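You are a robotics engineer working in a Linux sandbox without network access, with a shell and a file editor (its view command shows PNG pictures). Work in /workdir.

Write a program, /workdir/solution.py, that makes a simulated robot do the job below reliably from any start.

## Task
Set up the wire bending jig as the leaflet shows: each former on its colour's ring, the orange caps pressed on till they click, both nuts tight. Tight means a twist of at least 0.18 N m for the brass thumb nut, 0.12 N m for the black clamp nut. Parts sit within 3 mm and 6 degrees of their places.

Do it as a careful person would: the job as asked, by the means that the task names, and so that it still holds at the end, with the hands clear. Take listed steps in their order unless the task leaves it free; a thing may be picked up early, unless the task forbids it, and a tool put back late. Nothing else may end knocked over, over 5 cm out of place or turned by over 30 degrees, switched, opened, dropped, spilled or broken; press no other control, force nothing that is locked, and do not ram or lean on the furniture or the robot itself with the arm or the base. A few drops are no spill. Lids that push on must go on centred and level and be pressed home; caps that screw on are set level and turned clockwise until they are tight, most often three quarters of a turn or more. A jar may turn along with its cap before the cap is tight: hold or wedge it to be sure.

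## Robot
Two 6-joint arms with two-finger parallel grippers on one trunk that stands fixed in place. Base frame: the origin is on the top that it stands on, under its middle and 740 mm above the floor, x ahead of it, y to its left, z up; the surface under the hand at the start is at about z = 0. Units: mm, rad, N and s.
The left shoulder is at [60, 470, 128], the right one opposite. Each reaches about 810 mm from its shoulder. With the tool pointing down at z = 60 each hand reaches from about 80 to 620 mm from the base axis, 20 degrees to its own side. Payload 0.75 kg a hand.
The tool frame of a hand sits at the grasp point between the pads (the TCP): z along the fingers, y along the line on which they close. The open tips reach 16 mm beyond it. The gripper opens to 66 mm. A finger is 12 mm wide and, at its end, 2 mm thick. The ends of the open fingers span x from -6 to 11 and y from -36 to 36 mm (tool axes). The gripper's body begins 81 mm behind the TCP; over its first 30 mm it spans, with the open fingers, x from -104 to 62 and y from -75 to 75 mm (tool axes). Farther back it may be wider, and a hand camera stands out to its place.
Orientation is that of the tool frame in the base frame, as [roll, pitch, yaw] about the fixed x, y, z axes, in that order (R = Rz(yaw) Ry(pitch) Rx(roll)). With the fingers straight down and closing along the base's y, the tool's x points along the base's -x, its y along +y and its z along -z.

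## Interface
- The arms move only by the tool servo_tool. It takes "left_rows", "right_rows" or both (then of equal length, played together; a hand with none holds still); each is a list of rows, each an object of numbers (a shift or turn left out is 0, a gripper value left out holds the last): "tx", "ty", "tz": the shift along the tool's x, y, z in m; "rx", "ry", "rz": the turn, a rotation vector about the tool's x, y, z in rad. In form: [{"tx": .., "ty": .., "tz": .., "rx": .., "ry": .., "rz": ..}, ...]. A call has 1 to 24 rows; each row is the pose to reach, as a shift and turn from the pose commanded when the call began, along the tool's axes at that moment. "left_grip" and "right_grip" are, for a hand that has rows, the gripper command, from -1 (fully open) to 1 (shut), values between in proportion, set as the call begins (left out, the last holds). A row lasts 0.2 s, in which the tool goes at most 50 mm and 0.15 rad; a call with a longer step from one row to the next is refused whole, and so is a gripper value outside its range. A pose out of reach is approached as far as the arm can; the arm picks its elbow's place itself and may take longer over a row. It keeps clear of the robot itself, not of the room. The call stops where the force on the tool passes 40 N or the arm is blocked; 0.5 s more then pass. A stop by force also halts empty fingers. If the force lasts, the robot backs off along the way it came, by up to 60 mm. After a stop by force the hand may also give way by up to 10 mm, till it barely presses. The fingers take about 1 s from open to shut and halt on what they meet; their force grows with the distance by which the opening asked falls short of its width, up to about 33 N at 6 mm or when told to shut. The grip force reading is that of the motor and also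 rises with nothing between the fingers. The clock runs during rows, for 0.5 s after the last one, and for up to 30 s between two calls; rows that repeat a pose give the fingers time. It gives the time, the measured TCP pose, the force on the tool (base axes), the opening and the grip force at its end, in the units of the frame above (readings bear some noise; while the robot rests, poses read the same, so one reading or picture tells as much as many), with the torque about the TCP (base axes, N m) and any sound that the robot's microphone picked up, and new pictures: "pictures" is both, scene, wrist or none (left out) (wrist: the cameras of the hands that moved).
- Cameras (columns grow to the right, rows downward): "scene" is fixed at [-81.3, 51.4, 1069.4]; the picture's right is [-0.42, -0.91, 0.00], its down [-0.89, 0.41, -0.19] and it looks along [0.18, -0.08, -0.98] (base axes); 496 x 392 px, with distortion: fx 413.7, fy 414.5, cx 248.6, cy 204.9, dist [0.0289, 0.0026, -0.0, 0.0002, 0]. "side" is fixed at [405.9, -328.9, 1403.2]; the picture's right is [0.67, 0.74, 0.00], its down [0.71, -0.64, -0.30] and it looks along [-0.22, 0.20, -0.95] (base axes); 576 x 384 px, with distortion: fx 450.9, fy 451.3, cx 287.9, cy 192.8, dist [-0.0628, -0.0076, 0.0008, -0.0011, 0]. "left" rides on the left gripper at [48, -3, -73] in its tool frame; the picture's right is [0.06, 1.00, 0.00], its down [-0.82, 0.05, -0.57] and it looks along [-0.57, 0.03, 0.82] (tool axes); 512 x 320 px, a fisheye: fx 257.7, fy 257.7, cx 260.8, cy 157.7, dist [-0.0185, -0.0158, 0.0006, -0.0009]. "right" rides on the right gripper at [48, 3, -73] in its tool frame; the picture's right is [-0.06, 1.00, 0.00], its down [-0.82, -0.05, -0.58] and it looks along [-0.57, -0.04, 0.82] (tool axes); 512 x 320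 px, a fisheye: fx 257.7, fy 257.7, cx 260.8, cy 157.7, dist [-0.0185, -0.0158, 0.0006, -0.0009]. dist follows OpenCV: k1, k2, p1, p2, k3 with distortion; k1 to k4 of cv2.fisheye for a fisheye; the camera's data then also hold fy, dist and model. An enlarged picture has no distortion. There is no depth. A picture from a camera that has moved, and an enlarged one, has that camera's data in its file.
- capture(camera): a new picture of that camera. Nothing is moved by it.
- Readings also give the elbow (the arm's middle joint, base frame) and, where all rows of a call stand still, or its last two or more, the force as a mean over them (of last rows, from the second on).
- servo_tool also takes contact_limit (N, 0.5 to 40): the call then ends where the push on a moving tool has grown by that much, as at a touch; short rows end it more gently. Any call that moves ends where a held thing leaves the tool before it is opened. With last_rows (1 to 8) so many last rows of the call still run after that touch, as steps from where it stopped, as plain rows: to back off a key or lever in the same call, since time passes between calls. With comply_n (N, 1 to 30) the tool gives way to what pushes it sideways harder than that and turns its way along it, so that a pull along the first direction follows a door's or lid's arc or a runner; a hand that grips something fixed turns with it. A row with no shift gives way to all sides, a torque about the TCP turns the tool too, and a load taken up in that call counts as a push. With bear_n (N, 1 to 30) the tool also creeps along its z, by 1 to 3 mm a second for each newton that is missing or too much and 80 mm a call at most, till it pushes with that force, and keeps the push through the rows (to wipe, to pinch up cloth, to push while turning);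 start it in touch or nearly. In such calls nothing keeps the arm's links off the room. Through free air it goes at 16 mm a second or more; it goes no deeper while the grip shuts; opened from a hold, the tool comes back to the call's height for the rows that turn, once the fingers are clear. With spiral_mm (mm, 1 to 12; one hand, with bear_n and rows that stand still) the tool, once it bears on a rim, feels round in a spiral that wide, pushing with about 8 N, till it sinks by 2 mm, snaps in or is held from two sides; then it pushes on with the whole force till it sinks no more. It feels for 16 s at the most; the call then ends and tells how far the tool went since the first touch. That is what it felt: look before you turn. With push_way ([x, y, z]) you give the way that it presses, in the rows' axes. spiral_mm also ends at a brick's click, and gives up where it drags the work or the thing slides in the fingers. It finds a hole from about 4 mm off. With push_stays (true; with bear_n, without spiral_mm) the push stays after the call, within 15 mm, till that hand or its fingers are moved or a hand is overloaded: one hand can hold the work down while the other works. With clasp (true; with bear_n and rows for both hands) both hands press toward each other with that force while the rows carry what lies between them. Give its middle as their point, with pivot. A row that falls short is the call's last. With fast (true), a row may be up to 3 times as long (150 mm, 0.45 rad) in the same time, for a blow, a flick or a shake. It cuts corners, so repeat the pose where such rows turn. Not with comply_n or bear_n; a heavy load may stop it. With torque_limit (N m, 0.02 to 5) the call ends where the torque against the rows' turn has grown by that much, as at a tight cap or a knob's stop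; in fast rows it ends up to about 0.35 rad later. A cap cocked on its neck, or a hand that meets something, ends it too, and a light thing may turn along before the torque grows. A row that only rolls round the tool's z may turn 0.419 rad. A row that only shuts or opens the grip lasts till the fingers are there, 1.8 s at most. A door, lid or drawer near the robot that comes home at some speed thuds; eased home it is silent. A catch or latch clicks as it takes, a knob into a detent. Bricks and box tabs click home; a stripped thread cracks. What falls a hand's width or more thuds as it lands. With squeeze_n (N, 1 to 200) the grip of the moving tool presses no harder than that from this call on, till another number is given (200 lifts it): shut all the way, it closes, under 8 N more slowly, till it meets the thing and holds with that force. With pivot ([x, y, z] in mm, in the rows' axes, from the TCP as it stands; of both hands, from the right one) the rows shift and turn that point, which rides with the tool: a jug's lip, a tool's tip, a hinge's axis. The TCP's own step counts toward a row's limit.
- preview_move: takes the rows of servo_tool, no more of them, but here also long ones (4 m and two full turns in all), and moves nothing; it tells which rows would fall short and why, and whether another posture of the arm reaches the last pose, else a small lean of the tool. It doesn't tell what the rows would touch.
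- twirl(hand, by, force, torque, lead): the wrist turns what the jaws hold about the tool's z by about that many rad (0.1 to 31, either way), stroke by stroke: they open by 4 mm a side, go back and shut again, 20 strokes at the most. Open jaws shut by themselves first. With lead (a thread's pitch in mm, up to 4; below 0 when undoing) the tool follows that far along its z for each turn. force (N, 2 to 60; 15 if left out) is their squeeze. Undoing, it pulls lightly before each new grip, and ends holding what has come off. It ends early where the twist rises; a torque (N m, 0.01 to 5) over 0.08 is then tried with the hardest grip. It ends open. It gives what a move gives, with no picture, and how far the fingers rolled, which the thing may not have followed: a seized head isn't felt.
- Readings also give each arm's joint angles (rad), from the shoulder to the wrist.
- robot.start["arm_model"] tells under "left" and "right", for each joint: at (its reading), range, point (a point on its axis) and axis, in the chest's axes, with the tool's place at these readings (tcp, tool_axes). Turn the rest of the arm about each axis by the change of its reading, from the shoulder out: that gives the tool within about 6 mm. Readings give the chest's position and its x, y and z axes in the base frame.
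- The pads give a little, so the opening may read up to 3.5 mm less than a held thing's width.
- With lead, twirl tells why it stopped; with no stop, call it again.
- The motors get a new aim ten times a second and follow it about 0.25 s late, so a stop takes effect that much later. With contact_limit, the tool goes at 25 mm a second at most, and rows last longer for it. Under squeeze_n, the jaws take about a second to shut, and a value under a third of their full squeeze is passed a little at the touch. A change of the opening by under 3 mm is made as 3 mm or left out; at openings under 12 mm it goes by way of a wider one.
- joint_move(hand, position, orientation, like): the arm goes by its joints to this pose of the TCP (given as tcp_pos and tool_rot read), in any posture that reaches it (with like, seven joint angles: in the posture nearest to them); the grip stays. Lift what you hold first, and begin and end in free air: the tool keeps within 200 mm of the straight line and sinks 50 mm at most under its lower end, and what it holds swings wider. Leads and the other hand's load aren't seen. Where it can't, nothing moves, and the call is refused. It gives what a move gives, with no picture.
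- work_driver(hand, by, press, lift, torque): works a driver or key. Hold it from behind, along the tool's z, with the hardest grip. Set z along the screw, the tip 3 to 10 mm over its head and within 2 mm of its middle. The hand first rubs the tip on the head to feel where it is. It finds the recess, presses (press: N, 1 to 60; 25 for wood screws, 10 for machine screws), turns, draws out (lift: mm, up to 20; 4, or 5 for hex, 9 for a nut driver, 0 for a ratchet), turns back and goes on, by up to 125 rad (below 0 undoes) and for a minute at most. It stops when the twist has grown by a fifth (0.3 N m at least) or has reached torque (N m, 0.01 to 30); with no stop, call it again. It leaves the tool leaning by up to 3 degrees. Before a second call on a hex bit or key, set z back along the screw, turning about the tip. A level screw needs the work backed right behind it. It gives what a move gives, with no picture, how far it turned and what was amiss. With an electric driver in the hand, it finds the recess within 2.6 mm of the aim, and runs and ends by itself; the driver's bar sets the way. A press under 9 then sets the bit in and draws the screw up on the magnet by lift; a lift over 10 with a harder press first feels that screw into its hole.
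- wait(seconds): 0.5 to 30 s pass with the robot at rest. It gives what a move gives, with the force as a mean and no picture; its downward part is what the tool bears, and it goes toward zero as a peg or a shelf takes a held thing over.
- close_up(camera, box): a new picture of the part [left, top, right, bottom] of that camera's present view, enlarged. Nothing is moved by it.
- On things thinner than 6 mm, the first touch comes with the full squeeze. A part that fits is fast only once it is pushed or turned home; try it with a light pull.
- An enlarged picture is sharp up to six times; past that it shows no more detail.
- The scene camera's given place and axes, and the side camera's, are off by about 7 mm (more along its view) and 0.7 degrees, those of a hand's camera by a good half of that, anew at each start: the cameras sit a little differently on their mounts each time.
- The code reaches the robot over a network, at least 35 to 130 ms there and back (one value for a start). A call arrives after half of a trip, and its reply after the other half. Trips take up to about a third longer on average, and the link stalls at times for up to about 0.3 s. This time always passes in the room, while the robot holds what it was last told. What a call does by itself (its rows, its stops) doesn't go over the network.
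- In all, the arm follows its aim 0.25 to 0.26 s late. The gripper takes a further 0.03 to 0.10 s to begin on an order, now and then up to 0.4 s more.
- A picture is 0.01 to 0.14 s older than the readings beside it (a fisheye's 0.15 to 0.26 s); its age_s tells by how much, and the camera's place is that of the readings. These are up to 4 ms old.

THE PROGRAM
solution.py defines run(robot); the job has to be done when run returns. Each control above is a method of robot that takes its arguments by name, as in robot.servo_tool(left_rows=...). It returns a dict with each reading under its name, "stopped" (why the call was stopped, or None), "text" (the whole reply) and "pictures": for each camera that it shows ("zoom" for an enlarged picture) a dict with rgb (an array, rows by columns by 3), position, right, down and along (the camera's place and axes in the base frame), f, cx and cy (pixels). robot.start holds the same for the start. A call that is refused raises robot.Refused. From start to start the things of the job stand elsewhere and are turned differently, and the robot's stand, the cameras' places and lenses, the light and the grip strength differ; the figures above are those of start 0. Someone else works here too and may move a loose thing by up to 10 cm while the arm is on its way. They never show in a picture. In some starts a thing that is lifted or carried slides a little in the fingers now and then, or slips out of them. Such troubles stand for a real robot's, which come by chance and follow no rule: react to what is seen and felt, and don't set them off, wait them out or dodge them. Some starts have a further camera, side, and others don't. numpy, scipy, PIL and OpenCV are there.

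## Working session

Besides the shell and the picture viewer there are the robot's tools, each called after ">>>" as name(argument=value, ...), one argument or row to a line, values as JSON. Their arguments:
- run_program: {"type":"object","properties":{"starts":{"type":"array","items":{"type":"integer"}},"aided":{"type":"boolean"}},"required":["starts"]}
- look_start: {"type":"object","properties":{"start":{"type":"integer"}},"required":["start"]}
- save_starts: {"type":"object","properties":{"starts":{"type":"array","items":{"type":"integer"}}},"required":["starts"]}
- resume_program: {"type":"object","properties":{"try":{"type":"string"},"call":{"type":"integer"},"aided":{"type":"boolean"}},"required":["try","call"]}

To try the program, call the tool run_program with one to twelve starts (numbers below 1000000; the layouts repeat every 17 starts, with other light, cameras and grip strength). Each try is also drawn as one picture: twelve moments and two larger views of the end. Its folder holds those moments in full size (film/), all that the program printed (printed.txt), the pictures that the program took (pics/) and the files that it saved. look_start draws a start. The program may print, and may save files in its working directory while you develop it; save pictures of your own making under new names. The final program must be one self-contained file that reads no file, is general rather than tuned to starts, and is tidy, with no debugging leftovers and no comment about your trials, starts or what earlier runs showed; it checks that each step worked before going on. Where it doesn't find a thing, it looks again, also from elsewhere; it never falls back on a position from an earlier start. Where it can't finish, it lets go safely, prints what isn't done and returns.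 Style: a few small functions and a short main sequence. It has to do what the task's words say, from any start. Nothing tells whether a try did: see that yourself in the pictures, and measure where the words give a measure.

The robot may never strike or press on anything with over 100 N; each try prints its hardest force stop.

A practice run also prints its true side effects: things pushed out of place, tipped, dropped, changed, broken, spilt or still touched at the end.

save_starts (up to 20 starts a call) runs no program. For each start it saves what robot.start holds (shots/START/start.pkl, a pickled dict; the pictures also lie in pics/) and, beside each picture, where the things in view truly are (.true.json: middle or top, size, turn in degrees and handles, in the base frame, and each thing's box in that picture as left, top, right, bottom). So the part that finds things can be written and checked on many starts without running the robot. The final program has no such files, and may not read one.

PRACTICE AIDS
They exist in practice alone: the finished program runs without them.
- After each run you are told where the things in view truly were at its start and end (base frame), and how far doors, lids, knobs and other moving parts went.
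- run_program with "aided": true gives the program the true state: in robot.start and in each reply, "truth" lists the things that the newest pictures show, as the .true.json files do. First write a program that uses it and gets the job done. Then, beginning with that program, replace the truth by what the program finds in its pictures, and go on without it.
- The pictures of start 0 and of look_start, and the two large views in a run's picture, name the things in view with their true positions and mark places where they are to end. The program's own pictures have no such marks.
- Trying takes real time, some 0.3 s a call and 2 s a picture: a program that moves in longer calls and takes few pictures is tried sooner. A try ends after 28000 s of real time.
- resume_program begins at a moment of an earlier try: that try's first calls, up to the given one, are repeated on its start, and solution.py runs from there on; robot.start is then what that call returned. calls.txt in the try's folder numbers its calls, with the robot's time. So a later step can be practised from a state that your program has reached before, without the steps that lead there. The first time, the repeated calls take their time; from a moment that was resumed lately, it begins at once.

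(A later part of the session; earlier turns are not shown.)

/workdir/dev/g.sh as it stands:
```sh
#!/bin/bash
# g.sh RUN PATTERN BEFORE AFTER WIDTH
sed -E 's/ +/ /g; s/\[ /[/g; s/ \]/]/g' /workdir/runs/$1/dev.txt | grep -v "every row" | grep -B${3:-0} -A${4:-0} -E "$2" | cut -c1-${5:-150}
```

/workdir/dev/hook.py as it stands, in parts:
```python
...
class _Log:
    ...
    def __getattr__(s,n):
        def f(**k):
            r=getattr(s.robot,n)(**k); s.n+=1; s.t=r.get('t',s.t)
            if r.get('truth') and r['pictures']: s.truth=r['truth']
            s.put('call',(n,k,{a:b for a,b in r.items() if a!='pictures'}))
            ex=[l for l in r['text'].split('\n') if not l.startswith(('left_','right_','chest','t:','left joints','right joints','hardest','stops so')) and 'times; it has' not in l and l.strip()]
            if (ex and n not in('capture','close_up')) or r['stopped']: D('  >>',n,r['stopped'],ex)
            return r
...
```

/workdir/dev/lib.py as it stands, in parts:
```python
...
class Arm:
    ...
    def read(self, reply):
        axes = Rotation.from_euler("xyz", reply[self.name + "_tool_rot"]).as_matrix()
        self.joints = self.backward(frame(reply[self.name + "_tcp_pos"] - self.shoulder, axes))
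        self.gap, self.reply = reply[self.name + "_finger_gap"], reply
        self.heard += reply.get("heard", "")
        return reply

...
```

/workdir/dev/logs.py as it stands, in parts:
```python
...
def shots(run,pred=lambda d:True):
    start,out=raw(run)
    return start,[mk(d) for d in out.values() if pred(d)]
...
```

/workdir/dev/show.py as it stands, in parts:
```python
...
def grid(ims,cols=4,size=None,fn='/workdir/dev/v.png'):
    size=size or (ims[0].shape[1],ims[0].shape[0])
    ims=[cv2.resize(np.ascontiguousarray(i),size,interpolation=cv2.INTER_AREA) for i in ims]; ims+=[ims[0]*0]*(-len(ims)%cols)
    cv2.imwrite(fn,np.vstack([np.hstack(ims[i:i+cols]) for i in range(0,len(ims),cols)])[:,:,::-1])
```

>>> run_program(
  starts=[34,35,37,38,39,40,41,43,46,47,49,50],
  aided=true,
)

```text
start 34: the program ran to its end; ended at 1409 s after 720 calls; force stops 0; side effects: none; picture: runs/020_start34/film.png
truly, at the start (base frame, mm): wire jig plate middle [230.0, -5.0, 35.0], turned -90.0 degrees; gold wire spool middle [370.0, 379.0, 22.0], turned -62.0 degrees; brown brake disc middle [296.0, 397.0, 15.0], turned -146.0 degrees; steel roller middle [234.0, 417.0, 12.0], turned 124.0 degrees; steel roller middle [167.0, 393.0, 7.0], turned 76.0 degrees; steel roller middle [262.0, 245.0, 17.0], turned -90.0 degrees; red former middle [347.0, -226.0, 20.0], turned 59.0 degrees; yellow former middle [381.0, -357.0, 10.0], turned 42.0 degrees; green former middle [341.0, -288.0, 20.0], turned -15.0 degrees; blue former middle [217.0, -427.0, 15.0], turned -29.0 degrees; purple former middle [320.0, -338.0, 20.0], turned -136.0 degrees; slotted wire guide middle [209.0, -282.0, 26.0], turned 2.0 degrees; brass thumb nut middle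 [376.0, 249.0, 8.0], turned 53.0 degrees; orange axle cap middle [376.0, 191.0, 8.0], turned 57.0 degrees; orange axle cap middle [316.0, 207.0, 18.0], turned -76.0 degrees; orange axle cap middle [210.0, 245.0, 18.0], turned -90.0 degrees
truly, at the end (base frame, mm): wire jig plate middle [230.0, -5.0, 35.0], turned -90.0 degrees; gold wire spool middle [258.0, 124.0, 31.0], turned -111.0 degrees; brown brake disc middle [258.0, 124.0, 51.0], turned -170.0 degrees; steel roller middle [214.0, 29.0, 23.0], turned -179.0 degrees; steel roller middle [254.0, 3.0, 23.0], turned 127.0 degrees; steel roller middle [254.0, 53.0, 23.0], turned -70.0 degrees; red former middle [266.0, -67.0, 26.0], turned 17.0 degrees; yellow former middle [192.0, -87.0, 26.0], turned 100.0 degrees; green former middle [276.0, -131.0, 26.0], turned -1.0 degrees; blue former middle [228.0, -151.0, 26.0], turned -38.0 degrees; purple former middle [184.0, -33.0, 26.0], turned -155.0 degrees; slotted wire guide middle [190.0, 93.0, 32.0], turned -90.0 degrees; brass thumb nut middle [258.0, 125.0, 63.0], turned -167.0 degrees; orange axle cap middle [254.0, 53.0, 38.0], turned 161.0 degrees; orange axle cap middle [254.0, 3.0, 38.0], turned 128.0 degrees; orange axle cap middle [214.0, 29.0, 38.0], turned -50.0 degrees
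The jig is set up.
real 1695 cpu 47 pics 152

start 35: the program ran to its end; ended at 1512 s after 743 calls; force stops 0; side effects: none; picture: runs/020_start35/film.png
truly, at the start (base frame, mm): wire jig plate middle [230.0, -55.0, 35.0], turned -90.0 degrees; gold wire spool middle [318.0, 313.0, 25.0], turned -90.0 degrees; brown brake disc middle [320.0, 247.0, 15.0], turned -90.0 degrees; steel roller middle [263.0, 376.0, 7.0], turned 81.0 degrees; steel roller middle [170.0, 321.0, 12.0], turned 4.0 degrees; steel roller middle [262.0, 195.0, 17.0], turned -90.0 degrees; red former middle [360.0, -303.0, 17.0], turned -91.0 degrees; yellow former middle [316.0, -366.0, 20.0], turned -87.0 degrees; green former middle [337.0, -468.0, 16.0], turned -144.0 degrees; blue former middle [247.0, -297.0, 20.0], turned -87.0 degrees; purple former middle [379.0, -429.0, 10.0], turned -176.0 degrees; slotted wire guide middle [237.0, -485.0, 16.0], turned -16.0 degrees; brass thumb nut middle [320.0, 187.0, 18.0], turned -90.0 degrees; orange axle cap middle [331.0, 372.0, 8.0], turned 53.0 degrees; orange axle cap middle [376.0, 202.0, 9.0], turned -85.0 degrees; orange axle cap middle [219.0, 333.0, 18.0], turned -50.0 degrees
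truly, at the end (base frame, mm): wire jig plate middle [230.0, -55.0, 35.0], turned -90.0 degrees; gold wire spool middle [258.0, 74.0, 31.0], turned -100.0 degrees; brown brake disc middle [257.0, 75.0, 51.0], turned -97.0 degrees; steel roller middle [214.0, -21.0, 23.0], turned 20.0 degrees; steel roller middle [254.0, 3.0, 23.0], turned 93.0 degrees; steel roller middle [254.0, -47.0, 23.0], turned 89.0 degrees; red former middle [266.0, -117.0, 26.0], turned 128.0 degrees; yellow former middle [192.0, -137.0, 26.0], turned -47.0 degrees; green former middle [276.0, -182.0, 26.0], turned -122.0 degrees; blue former middle [228.0, -201.0, 26.0], turned -72.0 degrees; purple former middle [184.0, -83.0, 26.0], turned -130.0 degrees; slotted wire guide middle [190.0, 44.0, 32.0], turned -90.0 degrees; brass thumb nut middle [258.0, 75.0, 63.0], turned -135.0 degrees; orange axle cap middle [254.0, -47.0, 38.0], turned 152.0 degrees; orange axle cap middle [254.0, 3.0, 38.0], turned 129.0 degrees; orange axle cap middle [214.0, -21.0, 38.0], turned 153.0 degrees
The jig is set up.
real 1657 cpu 69 pics 164

start 37: the program ran to its end; ended at 1477 s after 746 calls; force stops 0; side effects: none; picture: runs/020_start37/film.png
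truly, at the start (base frame, mm): wire jig plate middle [280.0, -105.0, 35.0], turned -90.0 degrees; gold wire spool middle [368.0, 263.0, 25.0], turned -90.0 degrees; brown brake disc middle [224.0, 315.0, 11.0], turned -130.0 degrees; steel roller middle [293.0, 326.0, 7.0], turned -62.0 degrees; steel roller middle [387.0, 325.0, 7.0], turned 65.0 degrees; steel roller middle [312.0, 145.0, 17.0], turned -90.0 degrees; red former middle [370.0, -353.0, 20.0], turned -90.0 degrees; yellow former middle [245.0, -537.0, 10.0], turned 108.0 degrees; green former middle [341.0, -527.0, 16.0], turned 10.0 degrees; blue former middle [429.0, -329.0, 10.0], turned -107.0 degrees; purple former middle [357.0, -439.0, 20.0], turned 59.0 degrees; slotted wire guide middle [260.0, -380.0, 26.0], turned 0.0 degrees; brass thumb nut middle [431.0, 259.0, 8.0], turned 177.0 degrees; orange axle cap middle [260.0, 265.0, 18.0], turned -90.0 degrees; orange axle cap middle [407.0, 208.0, 18.0], turned -129.0 degrees; orange axle cap middle [431.0, 149.0, 8.0], turned 175.0 degrees
truly, at the end (base frame, mm): wire jig plate middle [280.0, -105.0, 35.0], turned -90.0 degrees; gold wire spool middle [308.0, 26.0, 31.0], turned 157.0 degrees; brown brake disc middle [308.0, 26.0, 51.0], turned -20.0 degrees; steel roller middle [304.0, -97.0, 23.0], turned 116.0 degrees; steel roller middle [304.0, -47.0, 23.0], turned 154.0 degrees; steel roller middle [264.0, -71.0, 23.0], turned -10.0 degrees; red former middle [316.0, -167.0, 26.0], turned -63.0 degrees; yellow former middle [242.0, -187.0, 26.0], turned -132.0 degrees; green former middle [326.0, -231.0, 26.0], turned 141.0 degrees; blue former middle [278.0, -251.0, 26.0], turned -89.0 degrees; purple former middle [233.0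, -133.0, 26.0], turned 109.0 degrees; slotted wire guide middle [240.0, -7.0, 32.0], turned 90.0 degrees; brass thumb nut middle [308.0, 25.0, 63.0], turned -68.0 degrees; orange axle cap middle [304.0, -47.0, 38.0], turned 121.0 degrees; orange axle cap middle [264.0, -71.0, 38.0], turned -66.0 degrees; orange axle cap middle [304.0, -97.0, 38.0], turned 97.0 degrees
Trying the steel roller again: it is no longer where it was.
The jig is set up.
real 1704 cpu 55 pics 165

start 38: the program ran to its end; ended at 1634 s after 785 calls; force stops 0; side effects: none; picture: runs/020_start38/film.png
truly, at the start (base frame, mm): wire jig plate middle [280.0, -5.0, 35.0], turned -90.0 degrees; gold wire spool middle [398.0, 423.0, 21.0], turned 74.0 degrees; brown brake disc middle [370.0, 297.0, 15.0], turned -90.0 degrees; steel roller middle [214.0, 411.0, 7.0], turned -97.0 degrees; steel roller middle [313.0, 381.0, 17.0], turned 91.0 degrees; steel roller middle [312.0, 245.0, 17.0], turned -90.0 degrees; red former middle [428.0, -284.0, 16.0], turned -5.0 degrees; yellow former middle [372.0, -323.0, 20.0], turned -90.0 degrees; green former middle [418.0, -392.0, 17.0], turned 127.0 degrees; blue former middle [308.0, -250.0, 20.0], turned -90.0 degrees; purple former middle [367.0, -431.0, 10.0], turned 114.0 degrees; slotted wire guide middle [372.0, -180.0, 7.0], turned 82.0 degrees; brass thumb nut middle [370.0, 237.0, 18.0], turned -90.0 degrees; orange axle cap middle [217.0, 371.0, 8.0], turned -113.0 degrees; orange axle cap middle [260.0, 305.0, 18.0], turned -90.0 degrees; orange axle cap middle [434.0, 304.0, 8.0], turned -67.0 degrees
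truly, at the end (base frame, mm): wire jig plate middle [280.0, -5.0, 35.0], turned -90.0 degrees; gold wire spool middle [308.0, 125.0, 31.0], turned -43.0 degrees; brown brake disc middle [307.0, 125.0, 51.0], turned -92.0 degrees; steel roller middle [304.0, 4.0, 23.0], turned 21.0 degrees; steel roller middle [264.0, 30.0, 23.0], turned 125.0 degrees; steel roller middle [304.0, 53.0, 23.0], turned 159.0 degrees; red former middle [316.0, -66.0, 26.0], turned -25.0 degrees; yellow former middle [242.0, -87.0, 26.0], turned -51.0 degrees; green former middle [326.0, -131.0, 26.0], turned -105.0 degrees; blue former middle [278.0, -150.0, 26.0], turned -84.0 degrees; purple former middle [234.0, -33.0, 26.0], turned 19.0 degrees; slotted wire guide middle [239.0, 93.0, 32.0], turned 91.0 degrees; brass thumb nut middle [308.0, 125.0, 63.0], turned -124.0 degrees; orange axle cap middle [264.0, 29.0, 38.0], turned 95.0 degrees; orange axle cap middle [304.0, 53.0, 38.0], turned 166.0 degrees; orange axle cap middle [304.0, 3.0, 38.0], turned -112.0 degrees
The jig is set up.
real 1844 cpu 88 pics 174

start 39: the program ran to its end; ended at 1638 s after 824 calls; force stops 0; side effects: none; picture: runs/020_start39/film.png
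truly, at the start (base frame, mm): wire jig plate middle [230.0, -5.0, 35.0], turned -90.0 degrees; gold wire spool middle [373.0, 393.0, 22.0], turned 89.0 degrees; brown brake disc middle [320.0, 297.0, 15.0], turned -90.0 degrees; steel roller middle [207.0, 415.0, 13.0], turned 89.0 degrees; steel roller middle [262.0, 305.0, 17.0], turned -90.0 degrees; steel roller middle [265.0, 400.0, 17.0], turned 90.0 degrees; red former middle [372.0, -235.0, 17.0], turned -116.0 degrees; yellow former middle [322.0, -323.0, 20.0], turned -90.0 degrees; green former middle [373.0, -437.0, 10.0], turned 21.0 degrees; blue former middle [258.0, -250.0, 20.0], turned -90.0 degrees; purple former middle [383.0, -359.0, 9.0], turned 95.0 degrees; slotted wire guide middle [370.0, -308.0, 16.0], turned 6.0 degrees; brass thumb nut middle [381.0, 243.0, 8.0], turned -169.0 degrees; orange axle cap middle [210.0, 365.0, 18.0], turned -90.0 degrees; orange axle cap middle [320.0, 188.0, 9.0], turned -4.0 degrees; orange axle cap middle [210.0, 245.0, 18.0], turned -90.0 degrees
truly, at the end (base frame, mm): wire jig plate middle [230.0, -5.0, 35.0], turned -90.0 degrees; gold wire spool middle [258.0, 124.0, 31.0], turned 22.0 degrees; brown brake disc middle [258.0, 126.0, 51.0], turned -108.0 degrees; steel roller middle [254.0, 53.0, 23.0], turned 160.0 degrees; steel roller middle [214.0, 30.0, 23.0], turned -47.0 degrees; steel roller middle [254.0, 3.0, 23.0], turned -89.0 degrees; red former middle [266.0, -67.0, 26.0], turned 71.0 degrees; yellow former middle [192.0, -87.0, 26.0], turned -56.0 degrees; green former middle [276.0, -131.0, 26.0], turned 54.0 degrees; blue former middle [228.0, -151.0, 26.0], turned -78.0 degrees; purple former middle [184.0, -33.0, 26.0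], turned 120.0 degrees; slotted wire guide middle [190.0, 93.0, 32.0], turned 90.0 degrees; brass thumb nut middle [258.0, 125.0, 63.0], turned -66.0 degrees; orange axle cap middle [254.0, 53.0, 38.0], turned -85.0 degrees; orange axle cap middle [254.0, 3.0, 38.0], turned 171.0 degrees; orange axle cap middle [214.0, 29.0, 38.0], turned -25.0 degrees
Trying the black clamp nut again: it is no longer where it was.
Trying the orange axle cap again: it was not seen in the fingers.
The jig is set up.
real 1747 cpu 94 pics 178

start 40: the program ran to its end; ended at 1462 s after 721 calls; force stops 0; side effects: none; picture: runs/020_start40/film.png
truly, at the start (base frame, mm): wire jig plate middle [330.0, -5.0, 35.0], turned -90.0 degrees; gold wire spool middle [443.0, 365.0, 25.0], turned 114.0 degrees; brown brake disc middle [472.0, 226.0, 11.0], turned -109.0 degrees; steel roller middle [287.0, 417.0, 12.0], turned 47.0 degrees; steel roller middle [468.0, 279.0, 13.0], turned -177.0 degrees; steel roller middle [362.0, 245.0, 17.0], turned -90.0 degrees; red former middle [408.0, -253.0, 20.0], turned -94.0 degrees; yellow former middle [299.0, -417.0, 17.0], turned 166.0 degrees; green former middle [399.0, -405.0, 20.0], turned -119.0 degrees; blue former middle [453.0, -428.0, 10.0], turned 135.0 degrees; purple former middle [474.0, -257.0, 10.0], turned -1.0 degrees; slotted wire guide middle [297.0, -273.0, 26.0], turned -4.0 degrees; brass thumb nut middle [420.0, 237.0, 18.0], turned -90.0 degrees; orange axle cap middle [384.0, 421.0, 8.0], turned 24.0 degrees; orange axle cap middle [339.0, 422.0, 8.0], turned 88.0 degrees; orange axle cap middle [310.0, 245.0, 18.0], turned -90.0 degrees
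truly, at the end (base frame, mm): wire jig plate middle [330.0, -5.0, 35.0], turned -90.0 degrees; gold wire spool middle [358.0, 124.0, 31.0], turned 95.0 degrees; brown brake disc middle [358.0, 126.0, 51.0], turned 115.0 degrees; steel roller middle [355.0, 3.0, 23.0], turned -61.0 degrees; steel roller middle [354.0, 53.0, 23.0], turned 101.0 degrees; steel roller middle [314.0, 29.0, 23.0], turned 98.0 degrees; red former middle [367.0, -67.0, 26.0], turned 175.0 degrees; yellow former middle [292.0, -87.0, 26.0], turned 114.0 degrees; green former middle [377.0, -131.0, 26.0], turned -170.0 degrees; blue former middle [328.0, -151.0, 26.0], turned -150.0 degrees; purple former middle [284.0, -32.0, 26.0], turned 14.0 degrees; slotted wire guide middle [290.0, 93.0, 32.0], turned -90.0 degrees; brass thumb nut middle [358.0, 125.0, 63.0], turned 121.0 degrees; orange axle cap middle [314.0, 29.0, 38.0], turned 136.0 degrees; orange axle cap middle [354.0, 3.0, 38.0], turned -174.0 degrees; orange axle cap middle [354.0, 53.0, 38.0], turned 94.0 degrees
The jig is set up.
real 1588 cpu 48 pics 158

start 41: the program ran to its end; ended at 1668 s after 783 calls; force stops 0; side effects: none; picture: runs/020_start41/film.png
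truly, at the start (base frame, mm): wire jig plate middle [230.0, -105.0, 35.0], turned -90.0 degrees; gold wire spool middle [318.0, 263.0, 25.0], turned -90.0 degrees; brown brake disc middle [378.0, 191.0, 5.0], turned 8.0 degrees; steel roller middle [252.0, 303.0, 17.0], turned -141.0 degrees; steel roller middle [375.0, 283.0, 7.0], turned 117.0 degrees; steel roller middle [262.0, 145.0, 17.0], turned -90.0 degrees; red former middle [366.0, -328.0, 18.0], turned 159.0 degrees; yellow former middle [377.0, -420.0, 15.0], turned 129.0 degrees; green former middle [371.0, -480.0, 16.0], turned 75.0 degrees; blue former middle [258.0, -350.0, 20.0], turned -90.0 degrees; purple former middle [317.0, -490.0, 20.0], turned -1.0 degrees; slotted wire guide middle [210.0, -380.0, 26.0], turned 0.0 degrees; brass thumb nut middle [367.0, 131.0, 14.0], turned -25.0 degrees; orange axle cap middle [209.0, 294.0, 18.0], turned -44.0 degrees; orange axle cap middle [166.0, 320.0, 8.0], turned 31.0 degrees; orange axle cap middle [210.0, 145.0, 18.0], turned -90.0 degrees
truly, at the end (base frame, mm): wire jig plate middle [230.0, -105.0, 35.0], turned -90.0 degrees; gold wire spool middle [258.0, 25.0, 31.0], turned 144.0 degrees; brown brake disc middle [258.0, 25.0, 51.0], turned -160.0 degrees; steel roller middle [214.0, -71.0, 23.0], turned 81.0 degrees; steel roller middle [254.0, -47.0, 23.0], turned -70.0 degrees; steel roller middle [254.0, -97.0, 23.0], turned 2.0 degrees; red former middle [266.0, -166.0, 26.0], turned -21.0 degrees; yellow former middle [192.0, -187.0, 26.0], turned -139.0 degrees; green former middle [276.0, -230.0, 26.0], turned 171.0 degrees; blue former middle [228.0, -251.0, 26.0], turned -71.0 degrees; purple former middle [184.0, -132.0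, 26.0], turned 73.0 degrees; slotted wire guide middle [190.0, -7.0, 32.0], turned -90.0 degrees; brass thumb nut middle [258.0, 25.0, 63.0], turned 57.0 degrees; orange axle cap middle [214.0, -71.0, 38.0], turned 41.0 degrees; orange axle cap middle [254.0, -97.0, 38.0], turned -137.0 degrees; orange axle cap middle [254.0, -47.0, 38.0], turned 144.0 degrees
Trying the black clamp nut again: it is no longer where it was.
The jig is set up.
real 1830 cpu 98 pics 178

start 43: the program ran to its end; ended at 1614 s after 793 calls; force stops 0; side effects: none; picture: runs/020_start43/film.png
truly, at the start (base frame, mm): wire jig plate middle [230.0, -105.0, 35.0], turned -90.0 degrees; gold wire spool middle [318.0, 263.0, 25.0], turned -90.0 degrees; brown brake disc middle [377.0, 97.0, 5.0], turned -159.0 degrees; steel roller middle [262.0, 265.0, 17.0], turned -90.0 degrees; steel roller middle [337.0, 320.0, 7.0], turned 14.0 degrees; steel roller middle [328.0, 161.0, 17.0], turned -2.0 degrees; red former middle [317.0, -351.0, 20.0], turned -86.0 degrees; yellow former middle [326.0, -475.0, 20.0], turned -69.0 degrees; green former middle [308.0, -532.0, 10.0], turned -158.0 degrees; blue former middle [254.0, -353.0, 20.0], turned -86.0 degrees; purple former middle [385.0, -345.0, 9.0], turned 90.0 degrees; slotted wire guide middle [185.0, -559.0, 7.0], turned -21.0 degrees; brass thumb nut middle [229.0, 317.0, 10.0], turned 172.0 degrees; orange axle cap middle [137.0, 305.0, 9.0], turned 81.0 degrees; orange axle cap middle [379.0, 144.0, 8.0], turned -1.0 degrees; orange axle cap middle [381.0, 182.0, 8.0], turned 126.0 degrees
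truly, at the end (base frame, mm): wire jig plate middle [230.0, -105.0, 35.0], turned -90.0 degrees; gold wire spool middle [258.0, 25.0, 31.0], turned 163.0 degrees; brown brake disc middle [258.0, 25.0, 51.0], turned -139.0 degrees; steel roller middle [214.0, -70.0, 23.0], turned 118.0 degrees; steel roller middle [254.0, -97.0, 23.0], turned -146.0 degrees; steel roller middle [254.0, -46.0, 23.0], turned 175.0 degrees; red former middle [266.0, -167.0, 26.0], turned -46.0 degrees; yellow former middle [191.0, -187.0, 26.0], turned -5.0 degrees; green former middle [276.0, -231.0, 26.0], turned 1.0 degrees; blue former middle [228.0, -251.0, 26.0], turned -83.0 degrees; purple former middle [183.0, -133.0, 26.0], turned 116.0 degrees; slotted wire guide middle [190.0, -7.0, 32.0], turned 90.0 degrees; brass thumb nut middle [258.0, 25.0, 63.0], turned 106.0 degrees; orange axle cap middle [254.0, -47.0, 38.0], turned 62.0 degrees; orange axle cap middle [214.0, -71.0, 38.0], turned 175.0 degrees; orange axle cap middle [254.0, -97.0, 38.0], turned -146.0 degrees
The jig is set up.
real 1752 cpu 88 pics 177

start 46: the program ran to its end; ended at 1498 s after 758 calls; force stops 0; side effects: none; picture: runs/020_start46/film.png
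truly, at the start (base frame, mm): wire jig plate middle [330.0, -5.0, 35.0], turned -90.0 degrees; gold wire spool middle [470.0, 397.0, 23.0], turned -36.0 degrees; brown brake disc middle [420.0, 297.0, 15.0], turned -90.0 degrees; steel roller middle [397.0, 398.0, 17.0], turned -143.0 degrees; steel roller middle [421.0, 220.0, 17.0], turned 9.0 degrees; steel roller middle [362.0, 245.0, 17.0], turned -90.0 degrees; red former middle [259.0, -430.0, 10.0], turned 137.0 degrees; yellow former middle [361.0, -434.0, 10.0], turned 108.0 degrees; green former middle [412.0, -271.0, 20.0], turned 0.0 degrees; blue former middle [358.0, -250.0, 20.0], turned -90.0 degrees; purple former middle [470.0, -261.0, 10.0], turned -37.0 degrees; slotted wire guide middle [310.0, -280.0, 26.0], turned 0.0 degrees; brass thumb nut middle [471.0, 195.0, 8.0], turned -152.0 degrees; orange axle cap middle [311.0, 429.0, 8.0], turned 148.0 degrees; orange axle cap middle [478.0, 320.0, 8.0], turned 52.0 degrees; orange axle cap middle [260.0, 423.0, 8.0], turned -180.0 degrees
truly, at the end (base frame, mm): wire jig plate middle [330.0, -5.0, 35.0], turned -90.0 degrees; gold wire spool middle [358.0, 126.0, 31.0], turned -120.0 degrees; brown brake disc middle [358.0, 125.0, 51.0], turned 122.0 degrees; steel roller middle [354.0, 53.0, 23.0], turned 58.0 degrees; steel roller middle [354.0, 4.0, 23.0], turned -51.0 degrees; steel roller middle [314.0, 29.0, 23.0], turned 91.0 degrees; red former middle [366.0, -66.0, 26.0], turned 60.0 degrees; yellow former middle [292.0, -87.0, 26.0], turned 8.0 degrees; green former middle [376.0, -131.0, 26.0], turned -131.0 degrees; blue former middle [328.0, -150.0, 26.0], turned -82.0 degrees; purple former middle [284.0, -32.0, 26.0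], turned -57.0 degrees; slotted wire guide middle [290.0, 93.0, 32.0], turned 90.0 degrees; brass thumb nut middle [358.0, 125.0, 63.0], turned 136.0 degrees; orange axle cap middle [314.0, 29.0, 38.0], turned -146.0 degrees; orange axle cap middle [354.0, 3.0, 38.0], turned -119.0 degrees; orange axle cap middle [354.0, 53.0, 38.0], turned 96.0 degrees
The jig is set up.
real 1686 cpu 61 pics 162

start 47: the program ran to its end; ended at 1474 s after 739 calls; force stops 0; side effects: none; picture: runs/020_start47/film.png
truly, at the start (base frame, mm): wire jig plate middle [280.0, -105.0, 35.0], turned -90.0 degrees; gold wire spool middle [426.0, 310.0, 21.0], turned 158.0 degrees; brown brake disc middle [418.0, 195.0, 12.0], turned 163.0 degrees; steel roller middle [333.0, 289.0, 17.0], turned -24.0 degrees; steel roller middle [390.0, 248.0, 17.0], turned -166.0 degrees; steel roller middle [312.0, 145.0, 17.0], turned -90.0 degrees; red former middle [430.0, -298.0, 10.0], turned 138.0 degrees; yellow former middle [366.0, -460.0, 20.0], turned -178.0 degrees; green former middle [421.0, -486.0, 16.0], turned -75.0 degrees; blue former middle [423.0, -426.0, 15.0], turned -100.0 degrees; purple former middle [359.0, -410.0, 20.0], turned 179.0 degrees; slotted wire guide middle [306.0, -533.0, 16.0], turned 122.0 degrees; brass thumb nut middle [269.0, 327.0, 8.0], turned 89.0 degrees; orange axle cap middle [212.0, 300.0, 8.0], turned -108.0 degrees; orange axle cap middle [375.0, 123.0, 18.0], turned -84.0 degrees; orange axle cap middle [435.0, 116.0, 8.0], turned -63.0 degrees
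truly, at the end (base frame, mm): wire jig plate middle [280.0, -105.0, 35.0], turned -90.0 degrees; gold wire spool middle [308.0, 25.0, 31.0], turned 144.0 degrees; brown brake disc middle [308.0, 25.0, 51.0], turned -12.0 degrees; steel roller middle [304.0, -46.0, 23.0], turned 96.0 degrees; steel roller middle [304.0, -96.0, 23.0], turned 63.0 degrees; steel roller middle [264.0, -71.0, 23.0], turned 35.0 degrees; red former middle [316.0, -167.0, 26.0], turned 162.0 degrees; yellow former middle [242.0, -187.0, 26.0], turned -124.0 degrees; green former middle [326.0, -230.0, 26.0], turned 17.0 degrees; blue former middle [278.0, -250.0, 26.0], turned -16.0 degrees; purple former middle [234.0, -132.0, 26.0], turned -131.0 degrees; slotted wire guide middle [241.0, -6.0, 32.0], turned 90.0 degrees; brass thumb nut middle [308.0, 25.0, 63.0], turned -55.0 degrees; orange axle cap middle [264.0, -71.0, 38.0], turned -46.0 degrees; orange axle cap middle [304.0, -47.0, 38.0], turned -52.0 degrees; orange axle cap middle [304.0, -97.0, 38.0], turned 100.0 degrees
The jig is set up.
real 1687 cpu 63 pics 170

start 49: the program ran to its end; ended at 1483 s after 739 calls; force stops 0; side effects: none; picture: runs/020_start49/film.png
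truly, at the start (base frame, mm): wire jig plate middle [330.0, -5.0, 35.0], turned -90.0 degrees; gold wire spool middle [448.0, 415.0, 23.0], turned 147.0 degrees; brown brake disc middle [432.0, 267.0, 15.0], turned 80.0 degrees; steel roller middle [350.0, 364.0, 17.0], turned -86.0 degrees; steel roller middle [263.0, 408.0, 12.0], turned -135.0 degrees; steel roller middle [359.0, 245.0, 17.0], turned -86.0 degrees; red former middle [469.0, -327.0, 17.0], turned 100.0 degrees; yellow former middle [415.0, -436.0, 10.0], turned 154.0 degrees; green former middle [479.0, -417.0, 10.0], turned 162.0 degrees; blue former middle [273.0, -432.0, 10.0], turned 94.0 degrees; purple former middle [404.0, -317.0, 20.0], turned -49.0 degrees; slotted wire guide middle [450.0, -271.0, 26.0], turned -136.0 degrees; brass thumb nut middle [469.0, 213.0, 12.0], turned -19.0 degrees; orange axle cap middle [298.0, 361.0, 18.0], turned -86.0 degrees; orange axle cap middle [307.0, 397.0, 18.0], turned 10.0 degrees; orange axle cap middle [346.0, 403.0, 18.0], turned -80.0 degrees
truly, at the end (base frame, mm): wire jig plate middle [330.0, -5.0, 35.0], turned -90.0 degrees; gold wire spool middle [357.0, 126.0, 31.0], turned -20.0 degrees; brown brake disc middle [359.0, 125.0, 51.0], turned 43.0 degrees; steel roller middle [354.0, 3.0, 23.0], turned 13.0 degrees; steel roller middle [354.0, 54.0, 23.0], turned -12.0 degrees; steel roller middle [314.0, 29.0, 23.0], turned 5.0 degrees; red former middle [366.0, -67.0, 26.0], turned 175.0 degrees; yellow former middle [292.0, -87.0, 26.0], turned -124.0 degrees; green former middle [376.0, -131.0, 26.0], turned 161.0 degrees; blue former middle [328.0, -151.0, 26.0], turned 33.0 degrees; purple former middle [284.0, -33.0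, 26.0], turned 141.0 degrees; slotted wire guide middle [290.0, 93.0, 32.0], turned -90.0 degrees; brass thumb nut middle [358.0, 125.0, 63.0], turned 164.0 degrees; orange axle cap middle [354.0, 53.0, 38.0], turned 14.0 degrees; orange axle cap middle [314.0, 29.0, 38.0], turned 92.0 degrees; orange axle cap middle [354.0, 3.0, 38.0], turned 4.0 degrees
The jig is set up.
real 1706 cpu 52 pics 157

start 50: the program ran to its end; ended at 1577 s after 803 calls; force stops 0; side effects: none; picture: runs/020_start50/film.png
truly, at the start (base frame, mm): wire jig plate middle [330.0, -5.0, 35.0], turned -90.0 degrees; gold wire spool middle [417.0, 411.0, 23.0], turned 100.0 degrees; brown brake disc middle [415.0, 293.0, 15.0], turned -87.0 degrees; steel roller middle [468.0, 231.0, 13.0], turned -87.0 degrees; steel roller middle [357.0, 298.0, 17.0], turned -87.0 degrees; steel roller middle [452.0, 184.0, 7.0], turned 53.0 degrees; red former middle [453.0, -203.0, 17.0], turned 101.0 degrees; yellow former middle [326.0, -427.0, 16.0], turned -140.0 degrees; green former middle [392.0, -423.0, 17.0], turned -91.0 degrees; blue former middle [478.0, -411.0, 10.0], turned -15.0 degrees; purple former middle [268.0, -420.0, 10.0], turned 173.0 degrees; slotted wire guide middle [310.0, -280.0, 26.0], turned 0.0 degrees; brass thumb nut middle [274.0, 376.0, 18.0], turned -23.0 degrees; orange axle cap middle [311.0, 429.0, 8.0], turned -158.0 degrees; orange axle cap middle [481.0, 281.0, 8.0], turned 83.0 degrees; orange axle cap middle [479.0, 342.0, 8.0], turned -95.0 degrees
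truly, at the end (base frame, mm): wire jig plate middle [330.0, -5.0, 35.0], turned -90.0 degrees; gold wire spool middle [359.0, 125.0, 31.0], turned 30.0 degrees; brown brake disc middle [357.0, 125.0, 51.0], turned 122.0 degrees; steel roller middle [354.0, 53.0, 23.0], turned 167.0 degrees; steel roller middle [354.0, 3.0, 23.0], turned 14.0 degrees; steel roller middle [314.0, 28.0, 23.0], turned 176.0 degrees; red former middle [366.0, -67.0, 26.0], turned 180.0 degrees; yellow former middle [292.0, -88.0, 26.0], turned 174.0 degrees; green former middle [376.0, -131.0, 26.0], turned -54.0 degrees; blue former middle [328.0, -151.0, 26.0], turned 2.0 degrees; purple former middle [284.0, -33.0, 26.0], turned -65.0 degrees; slotted wire guide middle [290.0, 93.0, 32.0], turned -90.0 degrees; brass thumb nut middle [358.0, 125.0, 63.0], turned -86.0 degrees; orange axle cap middle [314.0, 29.0, 38.0], turned 159.0 degrees; orange axle cap middle [354.0, 3.0, 38.0], turned 156.0 degrees; orange axle cap middle [354.0, 53.0, 38.0], turned -15.0 degrees
Trying the brown brake disc again: it is no longer where it was.
The jig is set up.
real 1780 cpu 74 pics 181
```

```bash
cd /workdir && cp -r src dev/src020 && cat > dev/sum.py <<'E'
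import sys,re,glob,collections,numpy as np
for d in sorted(glob.glob(f'/workdir/runs/{sys.argv[1]}_*')):
    T=open(d+'/dev.txt').read()
    f=lambda p:[float(x) for x in re.findall(p,T)]
    heard=collections.Counter(re.findall(r"heard: ([^']*)",T))
    other=collections.Counter(re.sub(r'[\d.]+','#',x)[:60] for x in re.findall(r">> servo_tool None \[['\"](?!heard|the \w+ tool went)([^\]]*)",T))
    print(d[-3:].strip('t'),'tw',[x for x in f(r'stroke (-?[\d.]+)') if x],'seek',T.count('SEEK'),'uns',T.count('UNSETT'),'min res %.2f hold %.2f part %.2f'%(min(f(r'resight ([\d.]+)')),min(f(r'\] hold ([\d.]+)')),min(f(r'\] part .*?\] \d+ ([\d.]+)'))),
      'riv %.2f'%max(float(b)-float(a) for a,b in re.findall(r'\] hold ([\d.]+) ([\d.]+)',T)),'noplate',T.count('plate None'),dict(heard),dict(other),re.findall(r'\[(\d+) \S+ (#\d+)\] SETBACK (.{12})',T))
E
python3 dev/sum.py 020
```

```text
34 tw [0.35, 0.12, 0.16, 0.23] seek 1 uns 1 min res 0.26 hold 0.16 part 0.42 riv 0.01 noplate 0 {'snap': 3} {} []
35 tw [0.19, 0.13, 0.3] seek 1 uns 4 min res 0.28 hold 0.15 part 0.31 riv 0.14 noplate 0 {'snap': 3} {'right hand out of reach, approached as far as the arm can: r': 1} []
37 tw [0.6, 0.35] seek 2 uns 3 min res 0.02 hold 0.09 part 0.39 riv -0.01 noplate 0 {'snap': 3} {} [('237', '#64', 'it is no lon')]
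38 tw [0.11, 0.3, 0.3] seek 2 uns 0 min res 0.22 hold 0.13 part 0.38 riv 0.02 noplate 0 {'snap': 3} {} []
39 tw [0.25, 0.16, 0.4] seek 1 uns 0 min res 0.02 hold 0.04 part 0.32 riv 0.07 noplate 2 {'snap': 3} {'head pan, tilt: [-#, #': 623} [('74', '#34', 'it is no lon'), ('370', '#96', 'it was not s')]
40 tw [0.1, 0.25, 0.28] seek 0 uns 3 min res 0.27 hold 0.15 part 0.39 riv -0.03 noplate 0 {'snap': 3} {} []
41 tw [0.12, 0.26, 0.29] seek 3 uns 2 min res 0.02 hold 0.13 part 0.40 riv 0.00 noplate 0 {'snap': 3} {'head pan, tilt: [-#, #': 568} [('74', '#34', 'it is no lon')]
43 tw [0.21, 0.3] seek 1 uns 5 min res 0.27 hold 0.12 part 0.39 riv 0.02 noplate 0 {'snap': 3} {} []
46 tw [0.22, 0.29] seek 2 uns 2 min res 0.31 hold 0.15 part 0.34 riv 0.01 noplate 0 {'snap': 3} {} []
47 tw [0.19, 0.25] seek 1 uns 4 min res 0.23 hold 0.13 part 0.36 riv 0.03 noplate 0 {'snap': 3} {} []
49 tw [0.2, 0.32] seek 0 uns 1 min res 0.33 hold 0.19 part 0.35 riv 0.00 noplate 0 {'snap': 3} {} []
50 tw [0.36, 0.11, 0.25] seek 0 uns 0 min res 0.01 hold 0.12 part 0.41 riv 0.05 noplate 0 {'snap': 3} {} [('662', '#161', 'it is no lon')]
```

View /workdir/runs/020_start39/film.png

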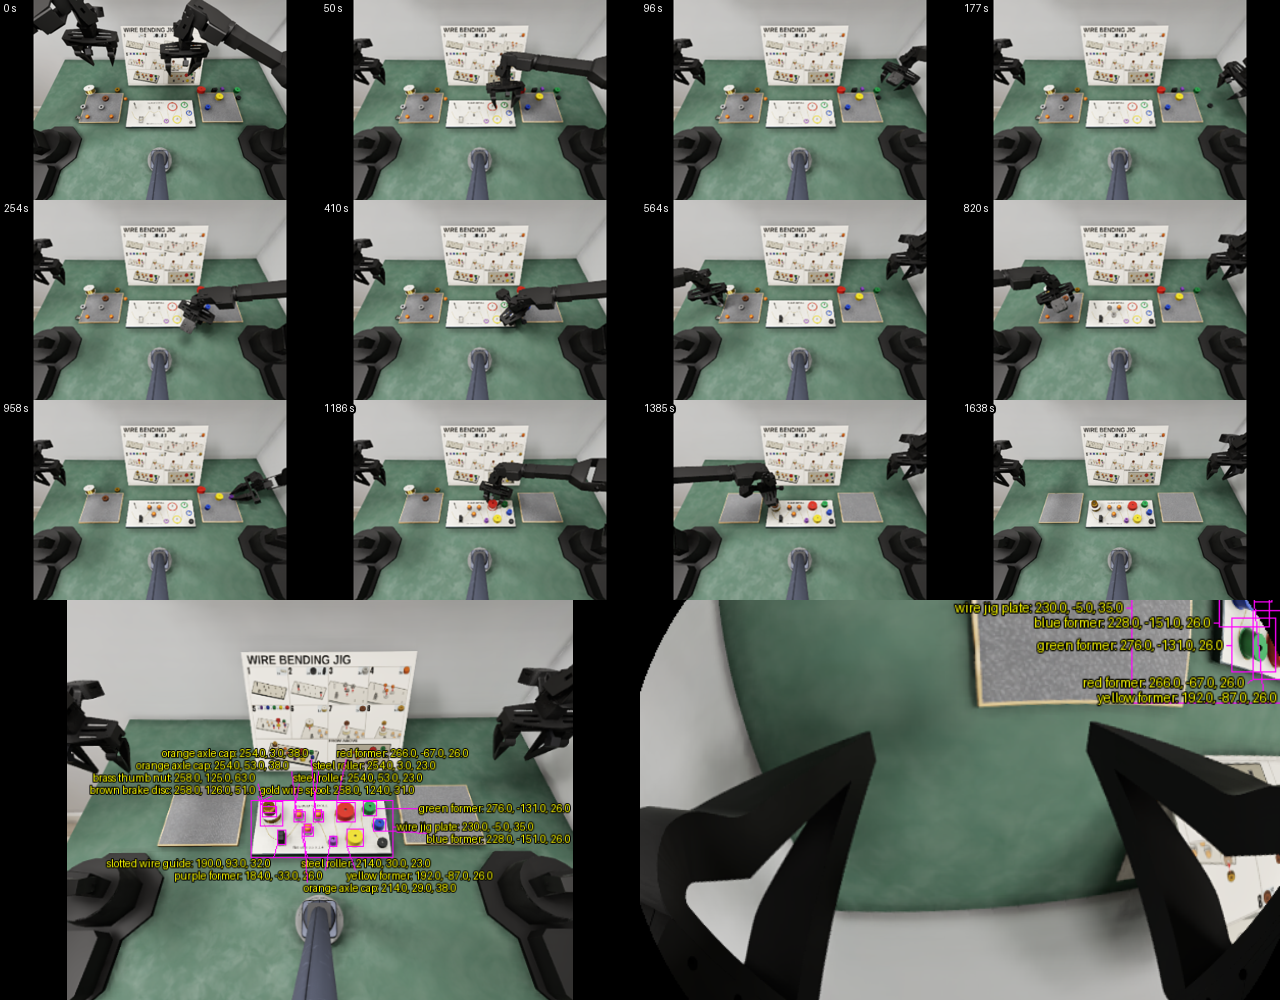

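```bash
cd /workdir && cat > dev/tw.py <<'E'
import sys,re,glob
for d in sorted(glob.glob(f'/workdir/runs/{sys.argv[1]}*')):
    L=open(d+'/dev.txt').read().split('\n'); s=''; cur=[]
    for l in L:
        m=re.search(r'roll (\S+) (\S+) (\S+) M (\S+) (\S+)',l)
        if m: cur.append([float(x) for x in m.groups()])
        if '===== brass' in l: s+='\n     B '
        m=re.search(r'stroke (\S+) (\S+) (\S+)',l)
        if m:
            if float(m[1]): c=cur[-6:]; s+='[h%.1f idle%s j%.2f+%.2f M %s] '%(float(m[2]),m[3][1:],c[0][1],c[-1][1]-c[0][1],' '.join('%d'%(100*x[3]) for x in c))
            cur=[]
    print(d[-2:],s)
E
python3 dev/tw.py 020; grep -m2 "head pan" runs/020_start39/dev.txt | cut -c1-200; grep "out of reach" runs/020_start35/dev.txt | cut -c1-250; dev/g.sh 020_start35 "hold 0\.[0-9]+ 0\.[3-9]"
```

```text
34 [h-0.0 idle.15 j-0.44+0.15 M -25 47 56 44 46 36] 
     B [h0.4 idle.18 j-1.33+0.15 M -25 31 28 30 28 26] [h0.3 idle.18 j-2.79+0.15 M -26 19 30 31 33 37] [h0.3 idle.18 j-2.63+0.14 M -33 37 33 38 41 45] 
35 [h0.7 idle.16 j-1.75+0.13 M -26 27 38 31 36 26] 
     B [h0.8 idle.1 j-1.44+0.20 M -22 27 25 17 15 13] [h0.8 idle.1 j-2.68+0.15 M -28 37 34 38 38 43] 
37 [h0.7 idle.1 j0.34+0.11 M -31 61 67 73 69 56] 
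     B [h0.9 idle.14 j2.46+0.07 M -43 44 40 46 50 50] 
38 [h0.7 idle.16 j-1.33+0.18 M -31 28 20 23 28 23] [h0.7 idle.16 j-2.60+0.22 M -30 38 47 47 44 40] 
     B [h-0.1 idle.15 j-0.67+0.14 M -33 35 43 40 45 46] 
39 [h0.7 idle.11 j-1.91+0.15 M -28 32 33 36 37 36] 
     B [h-0.1 idle.12 j-0.58+0.17 M -35 28 28 25 27 26] [h-0.1 idle.12 j-2.82+0.10 M -45 39 39 54 51 51] 
40 [h1.9 idle.17 j-0.99+0.12 M -38 27 27 27 24 21] [h1.8 idle.17 j-2.64+0.11 M -27 42 39 38 44 38] 
     B [h-0.1 idle.14 j0.88+0.06 M -36 39 37 43 41 42] 
41 [h0.2 idle.1 j-1.15+0.28 M -25 24 24 19 16 10] [h0.1 idle.1 j-2.69+0.22 M -18 33 28 40 34 30] 
     B [h-0.2 idle.14 j1.18+0.09 M -34 34 39 42 43 43] 
43 [h1.1 idle.17 j-1.43+0.12 M -38 37 41 30 37 34] 
     B [h-0.5 idle.14 j0.82+0.10 M -41 42 42 40 47 41] 
46 [h1.2 idle.15 j-2.15+0.15 M -24 36 37 38 36 36] 
     B [h0.4 idle.12 j0.70+0.10 M -35 35 39 35 40 44] 
47 [h-1.0 idle.13 j-1.86+0.22 M -20 21 15 31 33 32] 
     B [h1.1 idle.11 j2.28+0.07 M -25 34 33 32 31 41] 
49 [h-0.2 idle.11 j0.72+0.09 M -36 25 28 25 21 39] 
     B [h0.3 idle.13 j0.66+0.13 M -30 40 38 39 47 47] 
50 [h1.1 idle.1 j0.20+0.17 M -20 44 48 40 45 40] 
     B [h0.7 idle.12 j0.52+0.18 M -26 10 14 24 23 23] [h0.7 idle.12 j-2.80+0.06 M -30 36 35 35 37 37] 
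[1 4s #0]   >> servo_tool None ['head pan, tilt: [-0.002, 1.038]']
[2 6s #0]   >> servo_tool None ['head pan, tilt: [-0.002, 1.038]']
[67 104s #32]   >> servo_tool None ["right hand out of reach, approached as far as the arm can: row 20 (row 20: the arm would meet the robot's body; short by 7.0 mm and 0.0 rad)"]
[301 634s #77] hold 0.18 0.32 [0.71 0.44 0.21]
```

```bash
cd /workdir && dev/g.sh 020_start39 "not seen in" 6 7 130 | grep -v "head pan"; sed -i "s/not l.startswith(('left_'/not l.startswith(('head pan','left_'/" dev/hook.py; sed -i 's/grep -v "every row"/grep -vE "every row|head pan"/' dev/g.sh;  dev/g.sh 020_start39 "not seen in" 7 4 130; dev/g.sh 020_start35 "hold 0.18 0.32" 4 12 110; python3 - <<'E'
import sys; sys.path.insert(0,'/workdir/dev')
from logs import *; from show import grid
ims=[]
for run,ks in(('020_start39',(95,96)),('020_start35',(77,78))):
    for s in shots(run,lambda d:d['k'] in ks)[1]: ims.append(np.uint8(np.clip(s.rgb,0,1)**.8*255).copy())
grid(ims,4,(320,320))
E
```

```text
[367 760s #96] sink [0.51 -0.7 7.09] [2.7, -1.4, -0.5] 16.3
[368 762s #96] sink [-0.41 -1.12 -0.] [2.7, 0.4, -0.6] 16.3
[370 765s #96] SETBACK it was not seen in the fingers
[374 774s #98] part orange axle cap [57.75 241.57 16.1] 0 0.45 TRUE [58. 242. 18.] 0
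[377 780s #98] grasp left strain 0.24 lean 0.0 slant 0.0 own 159.71
[378 780s #99] resight 0.39 [0.75 1.27 0.48]
[352 728s #94] part orange axle cap [90.57 193.1 9.26] 85 0.45 TRUE [90. 193. 9.] 86
[355 739s #94] grasp left strain 1.91 lean 34.93 slant 50.0 own 253.7
[356 739s #95] resight 0.33 [0.34 -1.22 -0.21]
[363 750s #95] gripped 16.3 17.71 [0.85 -4.55 -0.49 0.82 0.47 0.38]
[364 750s #96] hold 0.04 0.11 [-0.02 0.15 0.01]
[367 760s #96] sink [0.51 -0.7 7.09] [2.7, -1.4, -0.5] 16.3
[368 762s #96] sink [-0.41 -1.12 -0.] [2.7, 0.4, -0.6] 16.3
[370 765s #96] SETBACK it was not seen in the fingers
[374 774s #98] part orange axle cap [57.75 241.57 16.1] 0 0.45 TRUE [58. 242. 18.] 0
[377 780s #98] grasp left strain 0.24 lean 0.0 slant 0.0 own 159.71
[378 780s #99] resight 0.39 [0.75 1.27 0.48]
[380 784s #99] gripped 16.7 17.71 [-0.21 0. -0.37 -0.06 0.13 -0.06]
[291 620s #75] part steel roller [-59.95 377.04 9.73] 26 0.52 TRUE [-60. 376. 12.] 29
[294 626s #75] grasp left strain 2.02 lean 19.99 slant 10.0 own 12.05
[295 626s #76] resight 0.45 [0.56 -0.96 1.01]
[300 634s #76] gripped 24.5 26.0 [-0.22 0.81 -0.13 -0.12 -0.07 -0.02]
[301 634s #77] hold 0.18 0.32 [0.71 0.44 0.21]
[304 641s #78] hold 0.32 0.26 [-0.17 -0.14 0.82]
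[305 641s #79] plate 0.21 [-0.01 -0.02 0.27 0.06 0.08 0.1]
[307 645s #79] UNSETTLED [-0.45 0.88 -4.93] 24.5
[307 645s #79] goal [24. 58. 22.6] [0. 0. 1.] lean 10.05 strain 0.38 miss [-0.45 0.88 21.07] elbow 1.16
[308 647s #79] sink [0.22 0.18 12.96] [-2.4, 1.9, -0.9] 24.5
[309 649s #79] sink [-0.82 0.34 5.06] [0.4, -1.4, -0.8] 24.5
[310 650s #79] sink [-0.16 -0.16 -0.45] [-1.6, 2.4, 0.5] 24.5
[313 654s #80] resight 0.52 [0.1 -0.07 -0.28]
[313 654s #80] ===== orange axle cap
[317 663s #82] part orange axle cap [100.75 427.57 8.38] 0 0.43 TRUE [101. 427. 8.] 0
[320 670s #82] grasp left strain 0.44 lean 0.0 slant 0.0 own 103.64
[321 670s #83] resight 0.42 [-0.01 0.02 0.02]
```

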